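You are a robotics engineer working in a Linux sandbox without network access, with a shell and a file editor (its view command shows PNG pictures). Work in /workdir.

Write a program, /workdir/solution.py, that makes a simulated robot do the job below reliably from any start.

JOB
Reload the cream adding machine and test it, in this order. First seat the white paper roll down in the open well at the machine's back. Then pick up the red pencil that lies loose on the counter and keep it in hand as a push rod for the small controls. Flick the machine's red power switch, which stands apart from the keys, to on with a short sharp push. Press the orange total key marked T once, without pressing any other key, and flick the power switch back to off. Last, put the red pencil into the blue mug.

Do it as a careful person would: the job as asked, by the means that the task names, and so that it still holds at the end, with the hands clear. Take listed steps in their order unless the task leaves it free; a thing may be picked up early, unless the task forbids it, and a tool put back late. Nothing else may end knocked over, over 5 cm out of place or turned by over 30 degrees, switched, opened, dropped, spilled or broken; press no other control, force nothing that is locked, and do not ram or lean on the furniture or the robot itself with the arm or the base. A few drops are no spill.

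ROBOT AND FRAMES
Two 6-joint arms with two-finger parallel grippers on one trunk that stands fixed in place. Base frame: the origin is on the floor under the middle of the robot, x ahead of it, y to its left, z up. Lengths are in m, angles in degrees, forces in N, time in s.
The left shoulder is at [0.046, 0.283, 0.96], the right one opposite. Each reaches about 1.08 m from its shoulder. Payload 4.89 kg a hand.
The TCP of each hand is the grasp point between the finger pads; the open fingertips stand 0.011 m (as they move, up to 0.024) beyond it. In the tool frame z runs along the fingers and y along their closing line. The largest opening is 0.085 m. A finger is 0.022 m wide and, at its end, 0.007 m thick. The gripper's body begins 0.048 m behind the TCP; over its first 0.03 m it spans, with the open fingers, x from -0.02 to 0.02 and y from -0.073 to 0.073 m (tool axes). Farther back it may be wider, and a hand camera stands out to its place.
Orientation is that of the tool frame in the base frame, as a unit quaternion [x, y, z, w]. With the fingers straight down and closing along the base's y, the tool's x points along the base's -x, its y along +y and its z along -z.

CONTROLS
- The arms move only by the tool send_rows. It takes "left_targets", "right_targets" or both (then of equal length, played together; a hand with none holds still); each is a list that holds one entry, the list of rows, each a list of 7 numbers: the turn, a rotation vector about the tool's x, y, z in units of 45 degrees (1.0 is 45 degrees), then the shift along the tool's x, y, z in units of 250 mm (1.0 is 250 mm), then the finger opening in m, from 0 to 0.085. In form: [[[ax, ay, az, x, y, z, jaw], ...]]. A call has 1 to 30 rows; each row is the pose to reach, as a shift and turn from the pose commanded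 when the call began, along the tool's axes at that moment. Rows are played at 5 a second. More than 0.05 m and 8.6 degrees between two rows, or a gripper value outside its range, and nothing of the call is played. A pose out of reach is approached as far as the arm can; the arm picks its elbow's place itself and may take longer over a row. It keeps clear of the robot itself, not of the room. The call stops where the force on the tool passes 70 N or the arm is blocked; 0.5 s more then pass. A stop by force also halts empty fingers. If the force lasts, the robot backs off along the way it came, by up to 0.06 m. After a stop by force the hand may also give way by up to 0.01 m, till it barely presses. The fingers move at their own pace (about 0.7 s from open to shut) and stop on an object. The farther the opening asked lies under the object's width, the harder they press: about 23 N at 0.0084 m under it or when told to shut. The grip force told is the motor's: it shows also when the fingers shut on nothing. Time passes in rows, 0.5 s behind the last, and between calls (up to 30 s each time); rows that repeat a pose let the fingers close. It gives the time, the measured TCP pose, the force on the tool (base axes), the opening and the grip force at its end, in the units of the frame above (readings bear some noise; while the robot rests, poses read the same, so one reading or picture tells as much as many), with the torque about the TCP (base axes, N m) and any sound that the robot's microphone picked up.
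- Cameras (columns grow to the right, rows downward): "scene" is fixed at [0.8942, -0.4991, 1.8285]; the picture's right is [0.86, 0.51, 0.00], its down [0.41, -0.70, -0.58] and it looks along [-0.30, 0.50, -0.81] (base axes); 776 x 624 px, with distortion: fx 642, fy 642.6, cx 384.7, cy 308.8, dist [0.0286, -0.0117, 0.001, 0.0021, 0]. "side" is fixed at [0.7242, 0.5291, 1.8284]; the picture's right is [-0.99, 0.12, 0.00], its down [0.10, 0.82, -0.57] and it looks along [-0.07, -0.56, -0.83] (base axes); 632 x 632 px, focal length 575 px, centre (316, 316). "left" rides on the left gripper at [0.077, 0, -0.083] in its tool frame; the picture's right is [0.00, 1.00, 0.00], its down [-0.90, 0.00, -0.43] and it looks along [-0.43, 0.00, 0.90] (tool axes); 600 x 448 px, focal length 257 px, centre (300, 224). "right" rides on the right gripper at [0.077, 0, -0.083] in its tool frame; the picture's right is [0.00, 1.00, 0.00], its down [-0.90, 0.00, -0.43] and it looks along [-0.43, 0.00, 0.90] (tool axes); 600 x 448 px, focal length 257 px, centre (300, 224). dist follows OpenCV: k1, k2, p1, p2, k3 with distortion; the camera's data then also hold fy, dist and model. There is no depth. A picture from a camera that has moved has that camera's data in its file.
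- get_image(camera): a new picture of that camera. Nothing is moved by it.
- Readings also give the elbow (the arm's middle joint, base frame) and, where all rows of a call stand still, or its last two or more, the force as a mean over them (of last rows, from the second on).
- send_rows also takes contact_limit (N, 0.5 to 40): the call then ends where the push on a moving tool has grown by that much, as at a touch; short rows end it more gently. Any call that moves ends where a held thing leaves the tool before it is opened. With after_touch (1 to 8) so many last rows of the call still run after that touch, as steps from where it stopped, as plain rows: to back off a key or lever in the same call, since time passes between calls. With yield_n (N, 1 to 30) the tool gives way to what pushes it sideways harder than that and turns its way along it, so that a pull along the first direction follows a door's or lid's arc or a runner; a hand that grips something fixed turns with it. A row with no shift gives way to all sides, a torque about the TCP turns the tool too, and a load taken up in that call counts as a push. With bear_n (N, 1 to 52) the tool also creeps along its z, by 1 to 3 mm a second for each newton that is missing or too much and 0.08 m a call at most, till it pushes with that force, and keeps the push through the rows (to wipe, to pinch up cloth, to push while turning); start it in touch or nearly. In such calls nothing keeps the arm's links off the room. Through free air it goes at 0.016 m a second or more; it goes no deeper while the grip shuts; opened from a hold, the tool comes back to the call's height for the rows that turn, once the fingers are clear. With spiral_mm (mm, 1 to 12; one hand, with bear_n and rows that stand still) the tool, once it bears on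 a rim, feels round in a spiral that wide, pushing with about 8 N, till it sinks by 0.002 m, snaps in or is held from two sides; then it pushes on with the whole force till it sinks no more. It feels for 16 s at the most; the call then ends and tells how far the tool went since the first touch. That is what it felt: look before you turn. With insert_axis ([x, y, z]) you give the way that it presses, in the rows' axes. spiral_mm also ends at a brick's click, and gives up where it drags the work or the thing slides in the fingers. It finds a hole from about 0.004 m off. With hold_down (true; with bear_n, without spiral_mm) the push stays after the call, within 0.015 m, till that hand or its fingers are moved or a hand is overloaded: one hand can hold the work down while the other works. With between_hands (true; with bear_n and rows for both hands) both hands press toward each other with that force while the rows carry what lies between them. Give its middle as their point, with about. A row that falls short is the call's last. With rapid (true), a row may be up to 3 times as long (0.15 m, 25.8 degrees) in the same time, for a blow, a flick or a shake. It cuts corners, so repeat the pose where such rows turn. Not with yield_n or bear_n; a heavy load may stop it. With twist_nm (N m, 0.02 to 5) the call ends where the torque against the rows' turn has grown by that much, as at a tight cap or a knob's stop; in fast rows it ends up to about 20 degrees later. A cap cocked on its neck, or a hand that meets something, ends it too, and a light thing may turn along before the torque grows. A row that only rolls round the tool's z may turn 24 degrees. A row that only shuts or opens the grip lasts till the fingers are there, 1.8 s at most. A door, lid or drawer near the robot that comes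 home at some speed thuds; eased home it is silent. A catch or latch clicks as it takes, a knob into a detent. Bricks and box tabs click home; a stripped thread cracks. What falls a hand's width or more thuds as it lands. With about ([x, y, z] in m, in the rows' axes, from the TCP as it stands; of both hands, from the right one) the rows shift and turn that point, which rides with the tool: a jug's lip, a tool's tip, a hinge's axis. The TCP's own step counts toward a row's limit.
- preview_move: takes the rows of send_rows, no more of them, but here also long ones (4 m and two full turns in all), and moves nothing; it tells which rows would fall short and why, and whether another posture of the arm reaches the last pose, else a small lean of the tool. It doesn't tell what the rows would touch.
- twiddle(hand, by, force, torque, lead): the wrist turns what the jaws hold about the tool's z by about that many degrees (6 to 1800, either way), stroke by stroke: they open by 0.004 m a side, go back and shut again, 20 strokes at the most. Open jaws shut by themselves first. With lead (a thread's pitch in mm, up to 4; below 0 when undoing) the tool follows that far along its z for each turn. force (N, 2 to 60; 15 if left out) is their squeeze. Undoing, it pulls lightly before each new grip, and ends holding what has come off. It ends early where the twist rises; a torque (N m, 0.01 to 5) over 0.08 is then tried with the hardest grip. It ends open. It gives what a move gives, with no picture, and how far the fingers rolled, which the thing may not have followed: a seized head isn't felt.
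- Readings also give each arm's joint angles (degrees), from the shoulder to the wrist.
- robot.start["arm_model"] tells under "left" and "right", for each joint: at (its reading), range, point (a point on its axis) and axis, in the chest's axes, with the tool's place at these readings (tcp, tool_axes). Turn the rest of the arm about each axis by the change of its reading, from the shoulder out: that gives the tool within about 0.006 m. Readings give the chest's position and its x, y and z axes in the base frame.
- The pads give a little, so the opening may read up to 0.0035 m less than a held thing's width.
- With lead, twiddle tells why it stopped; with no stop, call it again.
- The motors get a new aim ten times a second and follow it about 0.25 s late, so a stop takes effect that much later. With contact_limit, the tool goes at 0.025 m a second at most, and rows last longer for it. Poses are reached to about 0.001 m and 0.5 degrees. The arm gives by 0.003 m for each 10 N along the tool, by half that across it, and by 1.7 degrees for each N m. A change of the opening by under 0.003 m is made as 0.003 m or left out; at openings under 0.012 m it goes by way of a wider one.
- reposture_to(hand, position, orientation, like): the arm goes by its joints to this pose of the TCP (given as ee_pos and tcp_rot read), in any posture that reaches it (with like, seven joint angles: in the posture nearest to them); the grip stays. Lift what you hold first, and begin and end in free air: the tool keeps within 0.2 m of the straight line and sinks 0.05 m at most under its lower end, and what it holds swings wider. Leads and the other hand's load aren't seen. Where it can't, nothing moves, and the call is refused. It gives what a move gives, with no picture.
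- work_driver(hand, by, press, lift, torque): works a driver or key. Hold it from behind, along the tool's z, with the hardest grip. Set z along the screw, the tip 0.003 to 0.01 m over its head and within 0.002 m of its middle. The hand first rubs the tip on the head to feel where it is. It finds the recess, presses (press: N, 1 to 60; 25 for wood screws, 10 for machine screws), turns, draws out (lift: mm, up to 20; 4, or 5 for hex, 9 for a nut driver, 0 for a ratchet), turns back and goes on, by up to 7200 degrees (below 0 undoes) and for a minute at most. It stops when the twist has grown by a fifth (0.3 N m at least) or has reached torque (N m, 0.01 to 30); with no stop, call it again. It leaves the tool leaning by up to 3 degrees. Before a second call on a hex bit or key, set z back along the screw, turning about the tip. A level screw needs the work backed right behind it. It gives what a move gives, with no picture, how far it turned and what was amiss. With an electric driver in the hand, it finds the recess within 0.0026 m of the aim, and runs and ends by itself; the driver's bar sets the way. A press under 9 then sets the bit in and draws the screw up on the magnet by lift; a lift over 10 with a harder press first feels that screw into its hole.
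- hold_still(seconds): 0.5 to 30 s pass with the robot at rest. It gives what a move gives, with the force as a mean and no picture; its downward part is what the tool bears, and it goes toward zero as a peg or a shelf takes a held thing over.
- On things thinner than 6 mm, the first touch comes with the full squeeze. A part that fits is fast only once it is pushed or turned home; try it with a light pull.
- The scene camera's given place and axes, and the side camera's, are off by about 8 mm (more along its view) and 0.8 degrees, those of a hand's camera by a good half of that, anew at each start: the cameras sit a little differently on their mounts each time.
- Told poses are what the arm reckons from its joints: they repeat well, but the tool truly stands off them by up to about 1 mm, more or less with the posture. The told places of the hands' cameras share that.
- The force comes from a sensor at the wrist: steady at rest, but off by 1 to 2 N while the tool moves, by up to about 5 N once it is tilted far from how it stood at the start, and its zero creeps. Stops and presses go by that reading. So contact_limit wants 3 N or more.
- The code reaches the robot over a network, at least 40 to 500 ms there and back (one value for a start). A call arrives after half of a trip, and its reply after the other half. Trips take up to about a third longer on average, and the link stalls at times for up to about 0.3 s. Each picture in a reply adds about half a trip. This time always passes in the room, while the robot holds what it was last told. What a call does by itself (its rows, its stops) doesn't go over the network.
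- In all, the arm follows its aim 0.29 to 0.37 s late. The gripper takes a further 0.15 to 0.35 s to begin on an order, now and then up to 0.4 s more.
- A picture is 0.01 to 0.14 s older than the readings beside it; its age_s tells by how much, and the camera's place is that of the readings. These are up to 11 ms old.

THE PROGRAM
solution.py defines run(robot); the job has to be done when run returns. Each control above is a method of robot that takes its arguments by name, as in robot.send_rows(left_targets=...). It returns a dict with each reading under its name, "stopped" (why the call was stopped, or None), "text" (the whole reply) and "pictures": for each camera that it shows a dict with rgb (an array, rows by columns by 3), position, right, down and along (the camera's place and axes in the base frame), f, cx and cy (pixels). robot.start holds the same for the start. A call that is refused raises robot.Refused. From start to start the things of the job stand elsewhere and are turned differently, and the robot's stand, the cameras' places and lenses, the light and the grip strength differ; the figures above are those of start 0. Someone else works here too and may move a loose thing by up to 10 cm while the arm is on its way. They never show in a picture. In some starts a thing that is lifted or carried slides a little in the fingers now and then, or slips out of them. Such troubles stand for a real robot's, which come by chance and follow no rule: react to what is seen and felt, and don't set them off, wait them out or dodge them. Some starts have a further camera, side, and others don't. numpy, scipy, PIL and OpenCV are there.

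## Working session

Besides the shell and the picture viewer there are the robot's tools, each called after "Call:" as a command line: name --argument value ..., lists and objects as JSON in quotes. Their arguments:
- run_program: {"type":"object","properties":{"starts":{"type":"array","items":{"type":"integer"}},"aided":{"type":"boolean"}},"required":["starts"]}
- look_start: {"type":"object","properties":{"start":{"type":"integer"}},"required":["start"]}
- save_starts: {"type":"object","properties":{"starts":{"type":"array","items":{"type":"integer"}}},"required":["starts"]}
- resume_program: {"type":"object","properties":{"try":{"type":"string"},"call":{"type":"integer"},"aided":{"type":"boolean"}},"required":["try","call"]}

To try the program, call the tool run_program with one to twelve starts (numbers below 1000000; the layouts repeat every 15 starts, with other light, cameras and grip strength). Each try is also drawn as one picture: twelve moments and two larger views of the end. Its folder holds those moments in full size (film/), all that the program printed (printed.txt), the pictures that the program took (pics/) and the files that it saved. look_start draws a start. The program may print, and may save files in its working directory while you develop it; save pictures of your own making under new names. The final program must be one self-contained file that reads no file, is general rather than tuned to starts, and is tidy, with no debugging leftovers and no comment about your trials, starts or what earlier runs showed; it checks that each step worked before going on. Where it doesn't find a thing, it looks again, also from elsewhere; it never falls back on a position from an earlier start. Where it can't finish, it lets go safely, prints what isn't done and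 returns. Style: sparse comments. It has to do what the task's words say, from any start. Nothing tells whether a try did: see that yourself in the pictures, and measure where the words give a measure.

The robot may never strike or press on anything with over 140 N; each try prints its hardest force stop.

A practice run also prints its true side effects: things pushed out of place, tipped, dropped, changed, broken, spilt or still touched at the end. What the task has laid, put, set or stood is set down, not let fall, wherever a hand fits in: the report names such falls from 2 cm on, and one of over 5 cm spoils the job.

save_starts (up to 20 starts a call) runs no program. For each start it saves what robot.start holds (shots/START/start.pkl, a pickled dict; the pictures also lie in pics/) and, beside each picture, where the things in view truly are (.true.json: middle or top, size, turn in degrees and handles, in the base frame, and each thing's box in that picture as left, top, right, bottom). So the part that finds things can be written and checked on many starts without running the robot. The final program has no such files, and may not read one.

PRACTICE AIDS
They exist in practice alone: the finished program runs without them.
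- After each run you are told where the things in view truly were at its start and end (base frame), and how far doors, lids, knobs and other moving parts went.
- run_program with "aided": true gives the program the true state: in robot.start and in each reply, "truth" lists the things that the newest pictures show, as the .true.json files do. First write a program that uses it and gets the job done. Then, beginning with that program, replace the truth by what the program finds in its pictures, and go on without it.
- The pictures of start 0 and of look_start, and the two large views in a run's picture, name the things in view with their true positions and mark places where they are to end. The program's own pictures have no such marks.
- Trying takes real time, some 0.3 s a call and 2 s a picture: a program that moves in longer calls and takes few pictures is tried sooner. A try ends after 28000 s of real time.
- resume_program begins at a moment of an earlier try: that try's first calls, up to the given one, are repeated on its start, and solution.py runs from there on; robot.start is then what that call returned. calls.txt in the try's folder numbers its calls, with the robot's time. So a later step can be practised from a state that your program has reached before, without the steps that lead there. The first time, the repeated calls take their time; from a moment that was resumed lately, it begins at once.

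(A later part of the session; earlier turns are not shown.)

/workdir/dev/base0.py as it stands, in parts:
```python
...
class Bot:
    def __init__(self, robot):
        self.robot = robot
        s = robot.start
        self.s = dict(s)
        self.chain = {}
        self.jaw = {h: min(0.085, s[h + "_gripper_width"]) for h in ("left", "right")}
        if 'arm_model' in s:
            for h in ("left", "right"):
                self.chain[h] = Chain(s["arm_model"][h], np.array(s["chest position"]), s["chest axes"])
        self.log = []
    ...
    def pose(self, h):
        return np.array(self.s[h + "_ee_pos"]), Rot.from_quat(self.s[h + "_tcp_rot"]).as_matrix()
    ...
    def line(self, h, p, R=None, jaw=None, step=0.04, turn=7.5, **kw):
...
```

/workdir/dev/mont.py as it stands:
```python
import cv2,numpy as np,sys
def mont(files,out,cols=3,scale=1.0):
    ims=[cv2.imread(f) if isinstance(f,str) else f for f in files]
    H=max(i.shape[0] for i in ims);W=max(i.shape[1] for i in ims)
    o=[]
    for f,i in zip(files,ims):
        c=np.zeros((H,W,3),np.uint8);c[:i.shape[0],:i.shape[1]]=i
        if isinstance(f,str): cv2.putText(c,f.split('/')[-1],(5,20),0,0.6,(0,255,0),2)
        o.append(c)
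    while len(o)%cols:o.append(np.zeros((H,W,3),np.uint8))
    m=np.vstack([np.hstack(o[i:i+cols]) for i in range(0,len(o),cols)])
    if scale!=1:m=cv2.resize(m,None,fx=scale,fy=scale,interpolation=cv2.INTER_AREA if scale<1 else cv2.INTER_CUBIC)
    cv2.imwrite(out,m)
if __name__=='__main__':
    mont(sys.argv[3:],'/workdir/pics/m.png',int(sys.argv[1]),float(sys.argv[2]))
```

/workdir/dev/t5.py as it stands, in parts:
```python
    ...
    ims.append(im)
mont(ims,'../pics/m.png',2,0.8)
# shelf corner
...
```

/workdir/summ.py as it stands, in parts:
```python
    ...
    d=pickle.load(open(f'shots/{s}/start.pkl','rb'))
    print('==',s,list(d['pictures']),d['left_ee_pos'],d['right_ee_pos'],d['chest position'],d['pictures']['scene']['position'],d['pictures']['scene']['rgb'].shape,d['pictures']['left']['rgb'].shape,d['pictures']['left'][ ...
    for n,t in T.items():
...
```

View /workdir/pics/m.png

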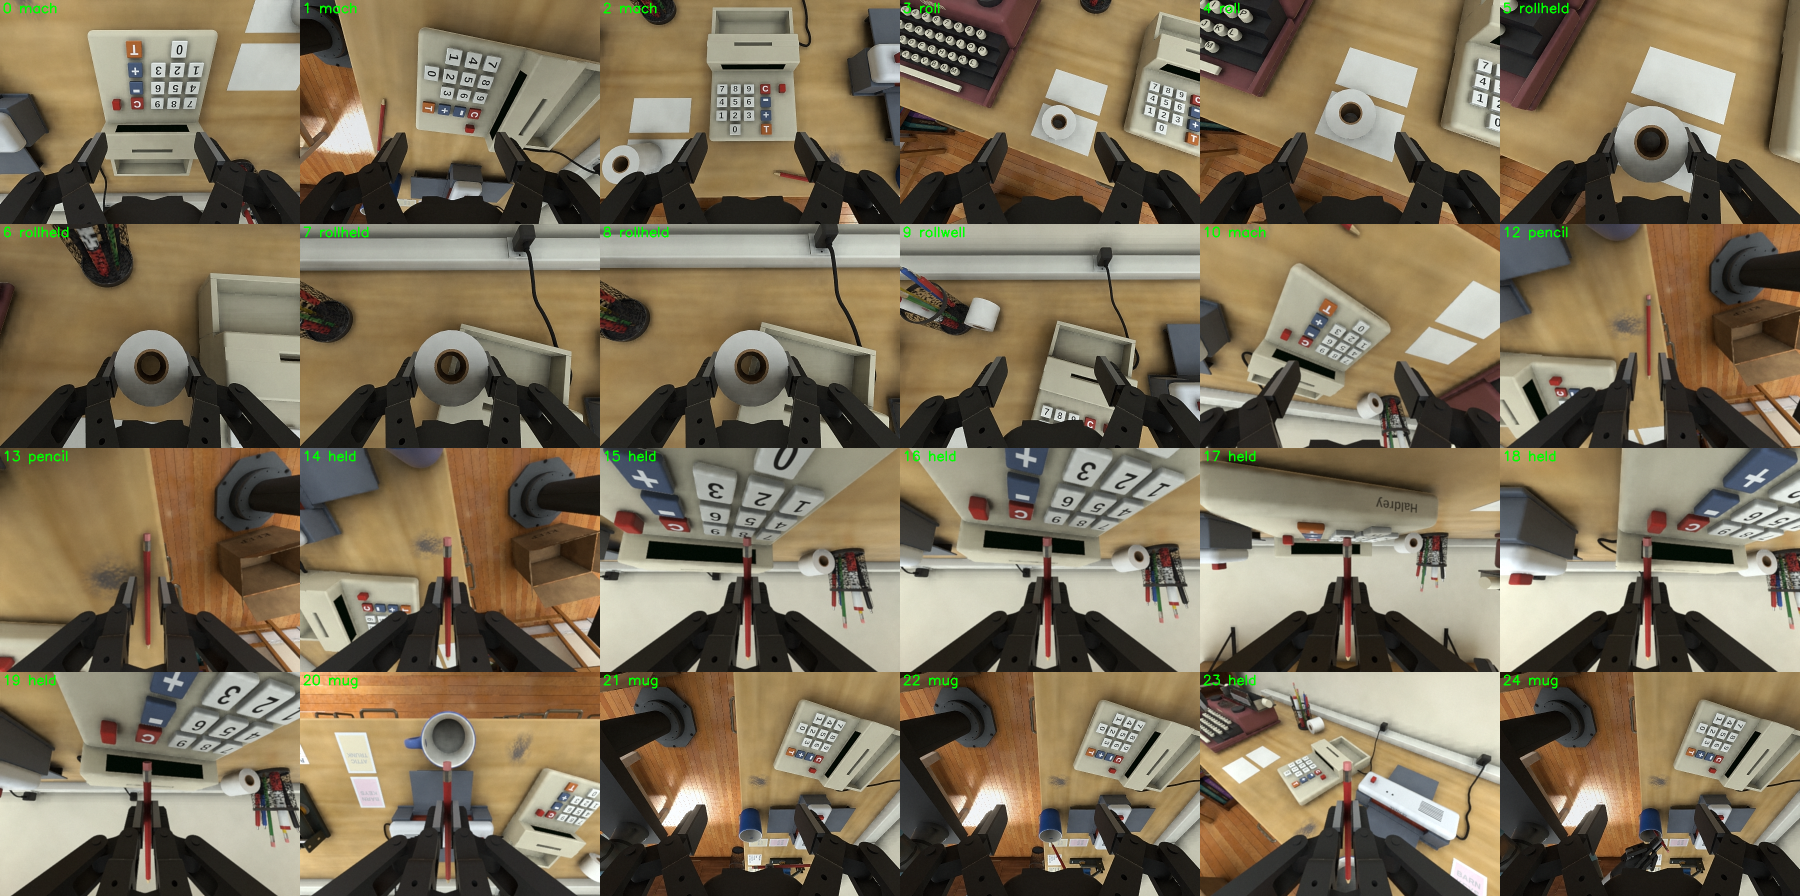

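```bash
mkdir -p /workdir/src && cd /workdir/src && cat > a_head.py <<'E'
"""Reload the adding machine, test it with the pencil as a push rod, and put the pencil in the mug."""
import cv2
import numpy as np
from scipy.optimize import least_squares
from scipy.spatial.transform import Rotation as Rot

UP = np.array([0.0, 0.0, 1.0])
EYE = np.eye(3)

# The machine's frame: origin on the top of the T key, x toward the well, z up.
KEYS = [("T", 0, 0), ("+", .026, 0), ("-", .052, 0), ("C", .078, 0), ("0", 0, .058)] + [
    (str(1 + 3 * i + j), .026 * (i + 1), .084 - .026 * j) for i in range(3) for j in range(3)]
KEY_XY = np.array([k[1:] for k in KEYS])
PRINT_XY = KEY_XY + 1e-4 * np.array([[19, 10, 39, 3, 3, -3, 1, 2, 2, 2, 0, 16, 4, 7],
                                     [-3, -4, -4, 3, -1, -4, -3, -8, -9, -2, 1, -4, -1, -5]]).T
PRINT_Z = 0.001
PAINT = {"T": (205, 105, 45), "+": (60, 85, 130), "-": (60, 85, 130), "C": (165, 42, 42)}
PAD_MIDDLE = np.array([0.039, 0.034, 0.0])
COUNTER_Z = -0.040
BODY = (-0.022, 0.258, -0.061, 0.109)
HUMP, HUMP_Z = (0.120, 0.178), 0.026
WELL, WELL_RIM = np.array([0.216, 0.024, -0.024]), 0.006
SWITCH, SWITCH_HALF, SWITCH_THROW = np.array([0.078, -0.032, 0.008]), 0.006, 0.012

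ROLL_R, ROLL_H, CORE_R = 0.0295, 0.057, 0.0135
PENCIL_L, PENCIL_R, ERASER_L, POINT_L = 0.175, 0.0037, 0.016, 0.012
MUG_R, MUG_H = 0.039, 0.095


def unit(v):
    v = np.asarray(v, float)
    return v / np.linalg.norm(v)


def rot(axis, angle):
    x, y, z = axis
    k = np.array([[0, -z, y], [z, 0, -x], [-y, x, 0]])
    return EYE + np.sin(angle) * k + (1 - np.cos(angle)) * (k @ k)


def tool(yaw=0.0, tilt=0.0, roll=0.0):
    """Fingers down, leaned by tilt toward the heading yaw, then rolled about the fingers (degrees)."""
    y, t, r = np.radians([yaw, tilt, roll])
    return rot(UP, y) @ rot((0, 1, 0), np.pi - t) @ rot(UP, r)


def heading(yaw):
    return rot(UP, np.radians(yaw))[:, 0]


def bearing(v):
    return np.degrees(np.arctan2(v[1], v[0]))


def angle_between(A, B):
    return np.degrees(Rot.from_matrix(A.T @ B).magnitude())


def level(p, z):
    return np.array([p[0], p[1], z])


def ring(radius, n):
    a = np.arange(n) * 2 * np.pi / n
    return radius * np.c_[np.cos(a), np.sin(a), np.zeros(n)]

E
cat > b_view.py <<'E'

# ---------------------------------------------------------------- seeing

class View:
    """A picture with its camera; mount is a correction (shift, turn) in the camera's axes."""

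    def __init__(self, pic, mount=np.zeros(6)):
        self.pic = pic
        R = Rot.from_matrix(np.array([pic["right"], pic["down"], pic["along"]], float).T).as_matrix()
        self.c = np.array(pic["position"], float) + R @ mount[:3]
        self.R = R @ Rot.from_rotvec(mount[3:]).as_matrix()
        self.K = np.array([[pic["f"], 0, pic["cx"]], [0, pic.get("fy") or pic["f"], pic["cy"]], [0, 0, 1.0]])
        self.dist = np.zeros(5) if pic.get("dist") is None else np.array(pic["dist"], float)

    def project(self, P):
        X = (np.asarray(P, float) - self.c) @ self.R
        z = np.maximum(X[..., 2], 1e-3)
        x, y = X[..., 0] / z, X[..., 1] / z
        k1, k2, p1, p2, k3 = self.dist
        r2 = np.minimum(x * x + y * y, 3)
        g = 1 + r2 * (k1 + r2 * (k2 + r2 * k3))
        u = x * g + 2 * p1 * x * y + p2 * (r2 + 2 * x * x)
        v = y * g + p1 * (r2 + 2 * y * y) + 2 * p2 * x * y
        return np.stack([u * self.K[0, 0] + self.K[0, 2], v * self.K[1, 1] + self.K[1, 2]], -1)

    def sample(self, P):
        """Colours at a 2-D array of points; black outside the picture."""
        uv = np.clip(self.project(P), -10, 5000).astype(np.float32)
        rgb = np.ascontiguousarray(self.pic["rgb"])
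        return cv2.remap(rgb, uv[..., 0], uv[..., 1], cv2.INTER_LINEAR).astype(np.float32)

    def patch(self, origin, xr, yr, res, axes=EYE):
        """The picture laid flat on a plane, with the points that its pixels stand for."""
        x, y = np.arange(xr[0], xr[1] + res / 2, res), np.arange(yr[0], yr[1] + res / 2, res)
        P = origin + x[:, None, None] * axes[:, 0] + y[None, :, None] * axes[:, 1]
        return self.sample(P), P

    def onto(self, P, z):
        """Where the line of sight through P meets the height z."""
        d = P - self.c
        return self.c + d * ((z - self.c[2]) / d[..., 2])[..., None]


def logs(rgb):
    return np.log(rgb + 12)


def redness(rgb):
    return logs(rgb[..., 0]) - logs(np.maximum(rgb[..., 1], rgb[..., 2]))


def blueness(rgb):
    return logs(rgb[..., 2]) - logs(rgb[..., 0])


def tones(rgb):
    v = logs(rgb)
    return np.stack([0.7 * v.mean(-1), v[..., 0] - v[..., 1], v[..., 1] - v[..., 2]], -1)


def disc(radius):
    n = int(radius) + 1
    x, y = np.mgrid[-n:n + 1, -n:n + 1]
    return np.clip(radius + 0.5 - np.hypot(x, y), 0, 1).astype(np.float32)


def triangulate(views, points):
    """The point nearest to the lines of sight through the given points, and the widest miss."""
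    across = [EYE - np.outer(unit(p - v.c), unit(p - v.c)) for v, p in zip(views, points)]
    X = np.linalg.solve(sum(across), sum(A @ v.c for A, v in zip(across, views)))
    return X, max(np.linalg.norm(A @ (X - v.c)) for A, v in zip(across, views))


class Machine:
    def __init__(self, pose):
        self.pose = np.array(pose, float)
        self.o, self.A, self.yaw = self.pose[:3], rot(UP, pose[3]), np.degrees(pose[3])
        self.counter = self.o[2] + COUNTER_Z

    def at(self, p):
        return self.o + np.asarray(p, float) @ self.A.T

    def local(self, p):
        return (p - self.o) @ self.A

    def prints(self, idx):
        return self.at(np.c_[PRINT_XY[idx], np.full(len(idx), PRINT_Z)])

    def covers(self, P, margin=0.0):
        X = self.local(P)
        return ((X[..., 0] > BODY[0] - margin) & (X[..., 0] < BODY[1] + margin)
                & (X[..., 1] > BODY[2] - margin) & (X[..., 1] < BODY[3] + margin))

    def hits(self, P, margin):
        X = self.local(P)
        on_hump = (X[..., 0] > HUMP[0] - margin) & (X[..., 0] < HUMP[1] + margin)
        top = np.where(on_hump, HUMP_Z, np.where(X[..., 0] > SWITCH[0] - 0.02, SWITCH[2], 0))
        return self.covers(P, margin) & (X[..., 2] < top + margin)


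def pad_template(res, yaw):
    n = int(0.062 / res)
    X, Y = np.mgrid[-4 * n:4 * n + 1, -4 * n:4 * n + 1] * res / 4
    x = np.cos(yaw) * X + np.sin(yaw) * Y + PAD_MIDDLE[0]
    y = -np.sin(yaw) * X + np.cos(yaw) * Y + PAD_MIDDLE[1]
    im = np.full(X.shape + (3,), (185, 182, 160), np.float32)
    for name, kx, ky in KEYS:
        d = np.maximum(abs(x - kx), abs(y - ky))
        im[d < 0.013] = (155, 152, 135)
        im[d < 0.010] = PAINT.get(name, (220, 220, 215))
        im[(abs(x - kx) < 0.005) & (abs(y - ky) < 0.003)] = (190, 180, 180) if name in PAINT else (120, 120, 120)
    return tones(cv2.GaussianBlur(im, (0, 0), 2.5)[::4, ::4])


def find_pad(view, middle, span, yaws, res):
    """Best match of the keypad round middle: its score and the machine."""
    im, P = view.patch(middle, (-span[0], span[0]), (-span[1], span[1]), res)
    im, best = tones(im), (-1.0, None)
    for yaw in np.radians(yaws):
        template = pad_template(res, yaw)
        _, score, _, (j, i) = cv2.minMaxLoc(cv2.matchTemplate(im, template, cv2.TM_CCOEFF_NORMED))
        if score > best[0]:
            n = len(template) // 2
            best = score, Machine([*(P[i + n, j + n] - rot(UP, yaw) @ PAD_MIDDLE), yaw])
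    return best


def find_prints(view, machine):
    """Which keys' prints are seen and at which pixels, or None."""
    res, corner = 0.0004, -0.02
    im, _ = view.patch(machine.o, (corner, 0.1), (corner, 0.105), res, machine.A)
    centres = KEY_XY
    for tolerance in (2.5, 1.5, 1.0, 0.8):
        found = np.full((len(KEYS), 2), np.nan)
        for k, (name, _, _) in enumerate(KEYS):
            channel = np.ascontiguousarray(im[..., {"T": 2, "+": 0, "-": 0}.get(name, 1)])
            w = cv2.getRectSubPix(channel, (31, 37), tuple(((centres[k] - corner) / res)[::-1]))
            w = w if name in PAINT else -w
            low, high = np.percentile(w, [35, 98])
            if high - low > 20:
                w = np.clip((w - low) / (high - low) - 0.3, 0, 0.6)
                shift = np.array([w.sum(1) @ np.arange(-18, 19), w.sum(0) @ np.arange(-15, 16)]) / w.sum()
                found[k] = centres[k] + res * shift
        idx = np.flatnonzero(~np.isnan(found[:, 0]))
        if len(idx) < 8:
            return None
        M, good = cv2.estimateAffine2D(PRINT_XY[idx] * 1e3, found[idx] * 1e3, ransacReprojThreshold=tolerance)
        if M is None:
            return None
        centres = KEY_XY @ M[:, :2].T + M[:, 2] / 1e3
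    idx = idx[good.ravel() > 0]
    if len(idx) < 8 or np.abs(M[:, :2] - np.eye(2)).max() > 0.15:
        return None
    return idx, view.project(machine.at(np.c_[found[idx], np.zeros(len(idx))]))


def read_pad(view, machine, reach=0.03, turn=4):
    """The keys' prints near where the machine is thought to stand, and the machine as matched."""
    yaws = machine.yaw + np.arange(-turn, turn + 1, 2)
    score, near = find_pad(view, machine.at(PAD_MIDDLE), (0.062 + reach,) * 2, yaws, 0.001)
    seen = find_prints(view, near) if score > 0.3 else None
    return seen and (*seen, near)


def calibrate(sights, machine):
    """Fits the machine's pose and both hand cameras' mounts to (hand, picture, keys, pixels) sights."""
    def misfit(x):
        m, mounts = Machine(x[:4]), {"left": x[4:10], "right": x[10:16]}
        wobbles = x[16:].reshape(-1, 6)
        out = [(x[4:16].reshape(2, 6) / ([0.007] * 3 + [0.01] * 3)).ravel(),
               (wobbles / ([0.0005] * 3 + [0.001] * 3)).ravel()]
        for (hand, pic, idx, uv), wobble in zip(sights, wobbles):
            out.append((View(pic, mounts[hand] + wobble).project(m.prints(idx)) - uv).ravel() / 0.25)
        return np.concatenate(out)

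    x = np.r_[machine.pose, np.zeros(12 + 6 * len(sights))]
    x = least_squares(misfit, x, x_scale=1e-3).x
    fit = least_squares(misfit, x, x_scale=1e-3, loss="soft_l1", f_scale=2.0)
    return Machine(fit.x[:4]), {"left": fit.x[4:10], "right": fit.x[10:16]}, np.sqrt(np.mean(fit.fun ** 2))


def track_machine(view, machine, reach=0.02, turn=2):
    """The machine's place on the counter from one calibrated picture, or None."""
    seen = read_pad(view, machine, reach, turn)
    if not seen:
        return None
    idx, uv, near = seen

    def posed(x):
        return Machine([x[0], x[1], machine.o[2], x[2]])

    fit = least_squares(lambda x: (view.project(posed(x).prints(idx)) - uv).ravel(), near.pose[[0, 1, 3]],
                        x_scale=1e-3, loss="soft_l1")
    return posed(fit.x) if np.sqrt(np.mean(fit.fun ** 2)) < 1.0 else None


def switch_travel(view, machine):
    """How far the switch stands toward on (0 to 1), by its top's far edge as seen from the keys' side."""
    res = 0.0005
    im, P = view.patch(machine.at(SWITCH), (-0.004, 0.004), (-0.028, 0.004), res, machine.A)
    red = redness(im).mean(0)
    if np.ptp(red) < 0.35:
        return None
    edge = machine.local(P[0, np.argmax(red > (red.max() + red.min()) / 2)])[1] - res / 2
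    return (SWITCH[1] - SWITCH_HALF - edge) / SWITCH_THROW


def find_core(view, middle, span, res=0.001, axes=EYE):
    """The roll's end face in a plane (a dark core in a white ring): its score and the core's place."""
    im, P = view.patch(middle, (-span[0], span[0]), (-span[1], span[1]), res, axes)
    core = disc(0.011 / res)
    dark = logs(cv2.filter2D(im.max(-1), -1, core / core.sum()))
    pale = logs(cv2.GaussianBlur(im.min(-1), (0, 0), 0.002 / res))
    round_it = [np.roll(pale, (i, j), (0, 1)) for i, j, _ in np.rint(ring(0.021 / res, 12)).astype(int)]
    score = np.sort(round_it, 0)[1] - dark
    score[(cv2.erode(im.max(-1), core.astype(np.uint8)) == 0)] = 0
    score = cv2.GaussianBlur(score, (0, 0), 0.002 / res)
    i, j = np.unravel_index(score.argmax(), score.shape)
    return score[i, j], P[i, j]


def measure_core(view, guess, axes=EYE):
    """The core's middle in the plane of guess, and its size as a share of the true size; or None."""
    a = np.arange(48) * 2 * np.pi / 48
    out, r = np.c_[np.cos(a), np.sin(a)], np.arange(0.004, 0.024, 0.0002)
    for _ in range(3):
        pale = view.sample(guess + (out @ axes[:, :2].T)[:, None] * r[None, :, None]).min(-1)
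        step = np.gradient(cv2.GaussianBlur(pale, (0, 0), 4, sigmaY=0.01), axis=1)
        edge, good = r[step.argmax(1)], np.ones(len(a), bool)
        A = np.c_[out, np.ones(len(a))]
        for tolerance in (0.003, 0.0015, 0.0008):
            x = np.linalg.lstsq(A[good], edge[good], rcond=None)[0]
            good = np.abs(A @ x - edge) < tolerance
        guess = guess + axes[:, :2] @ x[:2]
    return (guess, x[2] / CORE_R) if good.mean() > 0.6 else None


def find_rods(view, middle, span, res):
    """Thin red bars in a level plane, the likeliest pencil first, each as its two ends."""
    im, P = view.patch(middle, (-span[0], span[0]), (-span[1], span[1]), res)
    red = cv2.GaussianBlur(redness(im), (0, 0), 0.001 / res)
    ridge = cv2.morphologyEx(red, cv2.MORPH_TOPHAT, (disc(0.009 / res) > 0.5).astype(np.uint8))
    n, labels, stats, _ = cv2.connectedComponentsWithStats((ridge > 0.25).astype(np.uint8))
    rods = []
    for k in np.flatnonzero(stats[:, cv2.CC_STAT_AREA] * res ** 2 > 2e-4)[1:]:
        inside = labels == k
        inside &= ridge > 0.5 * np.percentile(ridge[inside], 80)
        X = P[inside]
        mean = X.mean(0)
        axes = np.linalg.svd(X - mean, full_matrices=False)[2]
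        along, across = ((X - mean) @ axes[:2].T).T
        length = np.ptp(along)
        if 0.07 < length < 0.22 and across.std() < 0.004 and np.median(red[inside]) > 0.45:
            cost = abs(length - 0.155) / 0.05 + across.std() / 0.002 - np.median(ridge[inside]) * 2
            rods.append((cost, np.array([mean + along.min() * axes[0], mean + along.max() * axes[0]])))
    return [ends for _, ends in sorted(rods, key=lambda rod: rod[0])]
E
cat > ../dev/tv1.py <<'E'
import pickle,json,time,sys
exec(open('../src/a_head.py').read()); exec(open('../src/b_view.py').read())
np.set_printoptions(precision=1,suppress=True,linewidth=200)
def truth(s):
    T={}
    for c in ('scene','side','left','right'):
        try: d=json.load(open(f'../shots/{s}/pics/000_{c}.true.json'))
        except Exception as e: continue
        if isinstance(d,dict): d=d.get('things',d)
        for t in d: T[t['name']]=t
    return T
if __name__=='__main__':
  for s in range(20):
    st=pickle.load(open(f'../shots/{s}/start.pkl','rb')); T=truth(s)
    out=f'{s:2d} '
    for c in ('scene','side','left','right'):
        v=View(st['pictures'][c])
        sc,p=find_core(v,np.array([0.8,0.1,0.938]),(0.35,0.6),0.0015)
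        e=np.linalg.norm((p-T['paper roll']['centre'])[:2])*1000
        rods=find_rods(v,np.array([0.8,0.1,0.884]),(0.35,0.6),0.0015)
        out+=f"| {c[:2]} {sc:.2f} {e:4.0f} "+' '.join(f"{np.linalg.norm((r.mean(0)-T['pencil']['centre'])[:2])*1000:.0f}/{np.linalg.norm(r[1]-r[0])*1000:.0f}" for r in rods).ljust(24)
    print(out)
E
cd ../dev; time python3 tv1.py
```

```text
 0 | sc 1.02    7 4/144                   | si 1.30    8 9/141                   | le 1.03    6 5/143                   | ri 1.01   19 11/142                  
 1 | sc 0.90   25 14/133 604/71           | si 1.18    9 12/145 238/143          | le 0.52    2                         | ri 0.81    9 3/147                   
 2 | sc 1.15    9 1/142                   | si 1.33   14 15/141 500/79           | le 0.98   12                         | ri 0.82    6 24/103                  
 3 | sc 1.35    3 7/141                   | si 1.01   22 17/143 612/71           | le 0.95    2 26/87                   | ri 0.89   13 7/140                   
 4 | sc 0.92   20 16/144 213/114          | si 1.19   14 19/143 432/78           | le 0.79   11                         | ri 0.29  791                         
 5 | sc 1.22    2 5/141 359/138           | si 1.07    6 5/143                   | le 0.81    7 4/142                   | ri 0.90    9 6/142                   
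 6 | sc 1.38   24 29/144                  | si 1.11   10 9/144                   | le 1.04    7 3/142                   | ri 0.82   15 10/141                  
 7 | sc 1.34    3 8/144                   | si 1.08   17 11/145                  | le 1.03    6 5/142                   | ri 0.94   17 7/140                   
 8 | sc 0.92   21 15/143 601/96           | si 1.40   10 11/144                  | le 0.89    5                         | ri 0.97    6 4/142                   
 9 | sc 0.90   12 6/142                   | si 1.18   10 11/141                  | le 0.69    6 10/144                  | ri 0.69   25 20/123                  
10 | sc 0.95   47 30/140                  | si 1.25    2 2/140                   | le 0.88    9 11/141                  | ri 0.77    9                         
11 | sc 1.02    8 2/145                   | si 1.45    9 15/142                  | le 0.21  311 9/141                   | ri 0.94   22 14/144                  
12 | sc 1.32    8 13/142                  | si 0.86   19 478/148 16/99 499/74    | le 0.75   11 775/105                 | ri 0.86   15 3/142                   
13 | sc 0.88   15 378/141 9/140 345/116 565/77 430/71| si 1.19   10 10/142 577/101          | le 0.91    8 7/142                   | ri 0.69   14 10/137                  
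14 | sc 1.24    6 2/145                   | si 0.86   21 35/85 503/81            | le 0.87    5 34/76                   | ri 0.85    5 2/142                   
15 | sc 1.17   13 20/165                  | si 0.86   12 7/142 315/160 701/102 537/86| le 0.94   12 15/146                  | ri 0.77   11 7/143                   
16 | sc 1.34    7 5/141                   | si 0.98   11 7/143                   | le 0.80    1                         | ri 0.74   13 7/140                   
17 | sc 1.27   11 12/142                  | si 0.81   25 14/140 666/72 525/76    | le 0.76    2 3/142                   | ri 0.19  263 3/143                   
18 | sc 0.86   18 11/142                  | si 1.30   12 18/142                  | le 0.74   11 12/137                  | ri 0.85    7 7/140                   
19 | sc 1.32    8 12/143                  | si 1.05    7 5/143                   | le 0.86    5                         | ri 0.76   29 19/135                  
real	0m14.384s
user	0m12.034s
sys	0m2.656s
```

```bash
cd /workdir/dev; cat > tv2.py <<'E'
from tv1 import *
from mont import mont
ims=[]
for run in ('004_start0','006_start2','006_start3','006_start5'):
    L=pickle.load(open(f'../runs/{run}/log.pkl','rb'))
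    for l in L:
        if l['tag']=='pencil':
            v=View(l['pic']); t=[t for t in l['s']['truth'] if t['name']=='pencil'][0]
            rods=find_rods(v,level(t['centre'],0.884),(0.18,0.18),0.001)
            print(run,[ (np.round((r.mean(0)-t['centre'])*1000,1),round(np.linalg.norm(r[1]-r[0])*1000)) for r in rods])
            if not rods: continue
            r=rods[0]; d=unit(r[1]-r[0]); 
            if d@heading(t['yaw'])<0: d=-d
            A=np.c_[d,np.cross(UP,d),UP]
            im,P=v.patch(r.mean(0),(-0.11,0.11),(-0.012,0.012),0.0002,A)
            ims.append(im.transpose(1,0,2)[...,::-1].astype(np.uint8).copy())
mont(ims,'../pics/m.png',1,1)
E
python3 tv2.py
```

```text
004_start0 [(array([-7.4, -4. ,  1. ]), 142)]
004_start0 [(array([-6.7, -2.9,  1. ]), 140)]
006_start2 [(array([ 3.2, -0.3,  1. ]), 146)]
006_start2 [(array([3.6, 2.4, 1. ]), 148)]
006_start3 [(array([-1.1, -0.7,  1. ]), 144)]
006_start3 [(array([-0.5, -0. ,  1. ]), 145)]
006_start5 [(array([-3.6, -3.1,  1. ]), 146)]
006_start5 [(array([-2.2, 16.3,  1. ]), 95)]
```

View /workdir/pics/m.png

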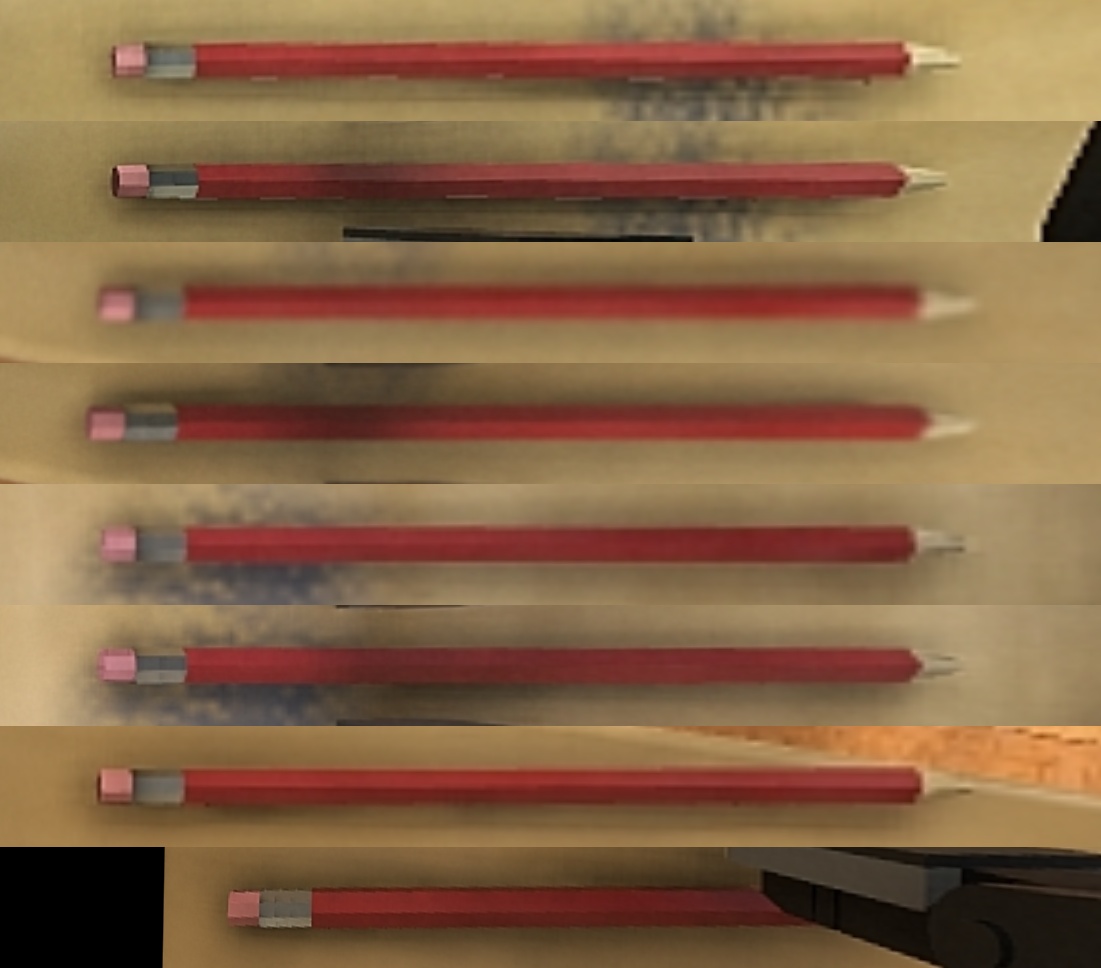

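```bash
cd /workdir/src && sed -i 's/^PENCIL_L, PENCIL_R, ERASER_L, POINT_L = .*/PENCIL_R, PAINT_L, ERASER_L, POINT_L = 0.0037, 0.146, 0.017, 0.012/' a_head.py && sed -i 's/abs(length - 0.155)/abs(length - PAINT_L)/' b_view.py && cat > c_view2.py <<'E'


def eraser_first(view, ends):
    """The ends of the pencil's red part, the one at the eraser first."""
    beyond = np.arange(0.002, ERASER_L, 0.001)[:, None] * unit(ends[0] - ends[1])
    v = logs(view.sample(np.array([ends[0] + beyond, ends[1] - beyond])))
    pink = ((v[..., 0] + v[..., 2]) / 2 - v[..., 1]).mean(1)
    return ends if pink[0] > pink[1] else ends[::-1]


def find_held_pencil(view, p, R):
    """Where the paint ends on the camera's side of the hand, and the pencil's way, in tool axes; or None."""
    res, middle = 0.0005, np.array([0, 0, 0.02])
    across = np.arange(-0.018, 0.01801, res)
    along = np.arange(-0.15, 0.10, res)
    clear = (along > -0.10) & (along < 0.03) & (abs(along) > 0.014)

    def strip(origin, angle):
        way, side = np.array([np.cos(angle), 0, np.sin(angle)]), np.array([-np.sin(angle), 0, np.cos(angle)])
        P = origin + along[:, None, None] * way + across[None, :, None] * side
        red = cv2.GaussianBlur(redness(view.sample(p + P @ R.T)), (0, 0), 1.5)
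        ridge = red - np.maximum(np.roll(red, 14, 1), np.roll(red, -14, 1))
        return red, np.clip(ridge, 0, 0.5), way, side

    def support(angle):
        return strip(middle, angle)[1][clear, 14:-14].mean(0)

    angle = max(np.radians(np.arange(-60, 61, 1.5)), key=lambda a: support(a).max())
    if support(angle).max() < 0.12:
        return None
    origin = middle + across[14 + support(angle).argmax()] * strip(middle, angle)[3]
    near = abs(across) < 0.006
    for _ in range(3):
        red, ridge, way, side = strip(origin, angle)
        weight = ridge[:, near] ** 2
        good = ridge[:, near].max(1) > 0.25
        if good.sum() * res < 0.03:
            return None
        offset = weight[good] @ across[near] / weight[good].sum(1)
        x = least_squares(lambda x: x[0] + x[1] * along[good] - offset, [0, 0], loss="cauchy", f_scale=0.0004).x
        origin, angle = origin + x[0] * side, angle + x[1]
    red, _, way, _ = strip(origin, angle)
    red = red[:, abs(across) < 0.0015].mean(1)
    fall = np.convolve(red, np.r_[-np.ones(10), 0, np.ones(10)] / 10, "same")
    edges = fall - 0.5 * np.interp(along - PAINT_L, along, np.clip(fall, None, 0), left=0)
    edges[(along < 0.004) | (along > 0.095)] = 0
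    return (origin + along[edges.argmax()] * way, way) if edges.max() > 0.25 else None


def find_mug(view, middle, span, res):
    """A blue wall under a pale mouth, with the rim at middle's height: the score and the rim's middle."""
    _, P = view.patch(middle, (-span[0], span[0]), (-span[1], span[1]), res)
    toward = (view.c - P) * (1, 1, 0)
    toward /= np.linalg.norm(toward, axis=-1, keepdims=True) + 1e-9
    sideways = np.cross(UP, toward)

    def mean(measure, radius, angles, depths=(0,)):
        return np.mean([measure(view.sample(P + radius * (np.cos(a) * toward + np.sin(a) * sideways) - d * UP))
                        for a in np.radians(angles) for d in depths], 0)

    def blue(rgb):
        return np.clip((blueness(rgb) - 0.15) / 0.35, 0, 1)

    def pale(rgb):
        return np.clip(1.3 - abs(blueness(rgb) + 0.08) / 0.25, 0, 1) * np.clip(rgb.min(-1) / 80, 0, 1)

    wall = mean(blue, MUG_R, range(-60, 61, 30), (0.008, 0.04, 0.075))
    mouth = mean(pale, MUG_R - 0.008, range(0, 360, 30))
    beyond = mean(lambda rgb: np.maximum(blue(rgb), pale(rgb)), MUG_R + 0.006, range(90, 271, 30))
    score = wall * mouth * (1 - 0.4 * beyond)
    best = (score > 0.93 * score.max()) & (np.linalg.norm(P - P[np.unravel_index(score.argmax(), score.shape)], axis=-1) < 0.02)
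    return score.max(), P[best].mean(0) if best.any() else middle
E
cd ../dev; sed -i "s#^exec(open('../src/a_head.py.*#exec(open('../src/a_head.py').read()); exec(open('../src/b_view.py').read()); exec(open('../src/c_view2.py').read())#" tv1.py
cat > tv3.py <<'E'
from tv1 import *
def mugc(t):
    m=np.array(t['centre']); m[:2]-=0.019*heading(t['yaw'])[:2]; m[2]=0.975; return m
for s in range(20):
    st=pickle.load(open(f'../shots/{s}/start.pkl','rb')); T=truth(s)
    out=f'{s:2d} '; m=mugc(T['mug'])
    for c in ('scene','side','left','right'):
        v=View(st['pictures'][c])
        sc,p=find_mug(v,np.array([0.85,0.0,0.975]),(0.25,0.5),0.006)
        sc2,p2=find_mug(v,np.array([0.85,m[1]+0.36,0.975]),(0.25,0.3),0.006)
        out+=f"| {c[:2]} {sc:.2f} {np.linalg.norm(p-m)*1000:4.0f}  ({sc2:.2f})"
    print(out)
for run in ('004_start0','006_start2','006_start3','006_start5'):
    L=pickle.load(open(f'../runs/{run}/log.pkl','rb'))
    for l in L:
        if l['tag'].startswith('mug'):
            v=View(l['pic']); t=[t for t in l['s']['truth'] if t['name']=='mug']
            if not t: continue
            m=mugc(t[0]); sc,p=find_mug(v,m,(0.13,0.13),0.002); print(run,l['cam'],round(sc,2),(p-m)*1000)
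E
time python3 tv3.py
```

```text
 0 | sc 0.04    7  (0.03)| si 0.63    8  (0.05)| le 0.07   54  (0.06)| ri 0.43    8  (0.06)
 1 | sc 0.63   10  (0.06)| si 0.56    9  (0.13)| le 0.54   12  (0.05)| ri 0.85    3  (0.11)
 2 | sc 0.39    3  (0.05)| si 0.75   14  (0.15)| le 0.76    3  (0.07)| ri 0.64   10  (0.03)
 3 | sc 0.44    5  (0.09)| si 0.75   12  (0.08)| le 0.34   10  (0.08)| ri 0.54    2  (0.10)
 4 | sc 0.66   14  (0.10)| si 0.80   19  (0.13)| le 0.71    6  (0.08)| ri 0.87    1  (0.11)
 5 | sc 0.62   12  (0.09)| si 0.67    5  (0.04)| le 0.58   10  (0.10)| ri 0.67    4  (0.03)
 6 | sc 0.64   34  (0.08)| si 0.39    7  (0.08)| le 0.07  169  (0.07)| ri 0.65    8  (0.10)
 7 | sc 0.49   16  (0.06)| si 0.62   11  (0.04)| le 0.07   49  (0.06)| ri 0.60    6  (0.04)
 8 | sc 0.59   15  (0.03)| si 0.74    9  (0.09)| le 0.61    6  (0.05)| ri 0.71    3  (0.08)
 9 | sc 0.48    2  (0.06)| si 0.68   11  (0.12)| le 0.14   29  (0.06)| ri 0.55   10  (0.11)
10 | sc 0.73   23  (0.06)| si 0.77    6  (0.12)| le 0.62   17  (0.06)| ri 0.69    1  (0.03)
11 | sc 0.23    5  (0.08)| si 0.61   20  (0.11)| le 0.87    7  (0.05)| ri 0.58   13  (0.09)
12 | sc 0.83    8  (0.05)| si 0.86   12  (0.04)| le 0.67    6  (0.07)| ri 0.71    4  (0.06)
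13 | sc 0.76    7  (0.06)| si 0.77   11  (0.14)| le 0.02  323  (0.02)| ri 0.59    7  (0.08)
14 | sc 0.91   11  (0.07)| si 0.68   12  (0.09)| le 0.76   11  (0.06)| ri 0.75    1  (0.12)
15 | sc 0.66    9  (0.13)| si 0.72    8  (0.04)| le 0.07  809  (0.05)| ri 0.38    7  (0.05)
16 | sc 0.80    4  (0.08)| si 0.41    3  (0.07)| le 0.73    9  (0.06)| ri 0.71    4  (0.05)
17 | sc 0.75   14  (0.14)| si 0.78   12  (0.07)| le 0.64   10  (0.07)| ri 0.65    5  (0.05)
18 | sc 0.50   11  (0.07)| si 0.67   18  (0.12)| le 0.60    9  (0.11)| ri 0.53    4  (0.11)
19 | sc 0.79   11  (0.06)| si 0.68    1  (0.07)| le 0.63   18  (0.03)| ri 0.77   13  (0.02)
004_start0 right 0.35 [ 0. -8.  0.]
004_start0 left 0.7 [-2.9 -2.2 -0. ]
004_start0 left 0.68 [-3.2 -1.8 -0. ]
004_start0 left 0.5 [-1.7  0.3  0. ]
004_start0 left 0.67 [-9. -2.  0.]
004_start0 right 0.37 [-8.4 10.8  0. ]
006_start2 right 0.17 [-6. -2.  0.]
006_start2 left 0.72 [0.4 0.8 0. ]
006_start2 left 0.69 [ 2.5  1.8 -0. ]
006_start2 left 0.35 [ 3.1  4.4 -0. ]
006_start2 left 0.61 [-0.9  1.1 -0. ]
006_start2 right 0.25 [4.  1.3 0. ]
006_start3 right 0.2 [-7.  2.  0.]
006_start3 left 0.61 [  2.8 -10.4   0. ]
006_start3 left 0.64 [  3.5 -10.5   0. ]
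006_start3 left 0.52 [ 4. -6.  0.]
006_start3 left 0.69 [  2.8 -10.4   0. ]
006_start3 right 0.22 [0. 6. 0.]
006_start5 right 0.19 [-2. -2.  0.]
006_start5 left 0.7 [ 9.  1. -0.]
006_start5 left 0.65 [ 6.9  2.6 -0. ]
006_start5 left 0.42 [10.  2.  0.]
006_start5 left 0.64 [ 8.3  2.8 -0. ]
006_start5 right 0.19 [-2.  0.  0.]
real	0m6.404s
user	0m6.321s
sys	0m0.241s
```

```bash
cd /workdir/dev; grep -h -i -m3 "left the\|leaves\|slipped\|lost" ../runs/004_start0/calls.txt ../runs/004_start0/printed.txt ../runs/007_start3/printed.txt | cut -c1-400; cat > tv4.py <<'E'
from tv1 import *
from mont import mont
L=pickle.load(open('../runs/003_start0/log.pkl','rb'))
ims=[]
for i,l in enumerate(L):
    if l['cam']=='left' or (l['cam'] in('scene','side')):
        v=View(l['pic']); p=np.array(l['s']['right_ee_pos']); R=Rot.from_quat(l['s']['right_tcp_rot']).as_matrix()
        d=R.T@unit(v.c-p); print(i,l['cam'],d*10,find_held_pencil(v,p,R))
        A=R[:,[2,0,1]] if abs(d[1])>abs(d[0]) else R[:,[2,1,0]]
        im,P=v.patch(p,(-0.22,0.05),(-0.15,0.13),0.0005,A); im=np.clip((im/255)**0.55*255,0,255)[...,::-1].astype(np.uint8).copy()
        for k in range(0,561,40):
            cv2.line(im,(0,k),(600,k),(0,255,0) if k==440 else (0,120,0),1); cv2.line(im,(k+20,0),(k+20,600),(0,255,0) if k==280 else (0,120,0),1)
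        ims.append(im)
mont(ims,'../pics/m.png',3,1)
E
sed -i 's/precision=1/precision=3/' tv1.py; python3 tv4.py
```

```text
5 left [-0.824  9.84  -1.583] (array([0.038, 0.   , 0.022]), array([1., 0., 0.]))
7 left [-1.314  9.339 -3.326] (array([0.037, 0.   , 0.021]), array([1., 0., 0.]))
9 left [-1.762  9.083 -3.793] (array([0.037, 0.   , 0.02 ]), array([ 1.   ,  0.   , -0.001]))
10 scene [-6.888 -5.559 -4.653] (array([0.033, 0.   , 0.017]), array([ 1.   ,  0.   , -0.001]))
11 side [-6.198  4.638 -6.33 ] (array([0.037, 0.   , 0.011]), array([ 1.   ,  0.   , -0.009]))
31 left [-2.46   9.542 -1.703] (array([0.035, 0.   , 0.014]), array([ 0.944,  0.   , -0.33 ]))
```

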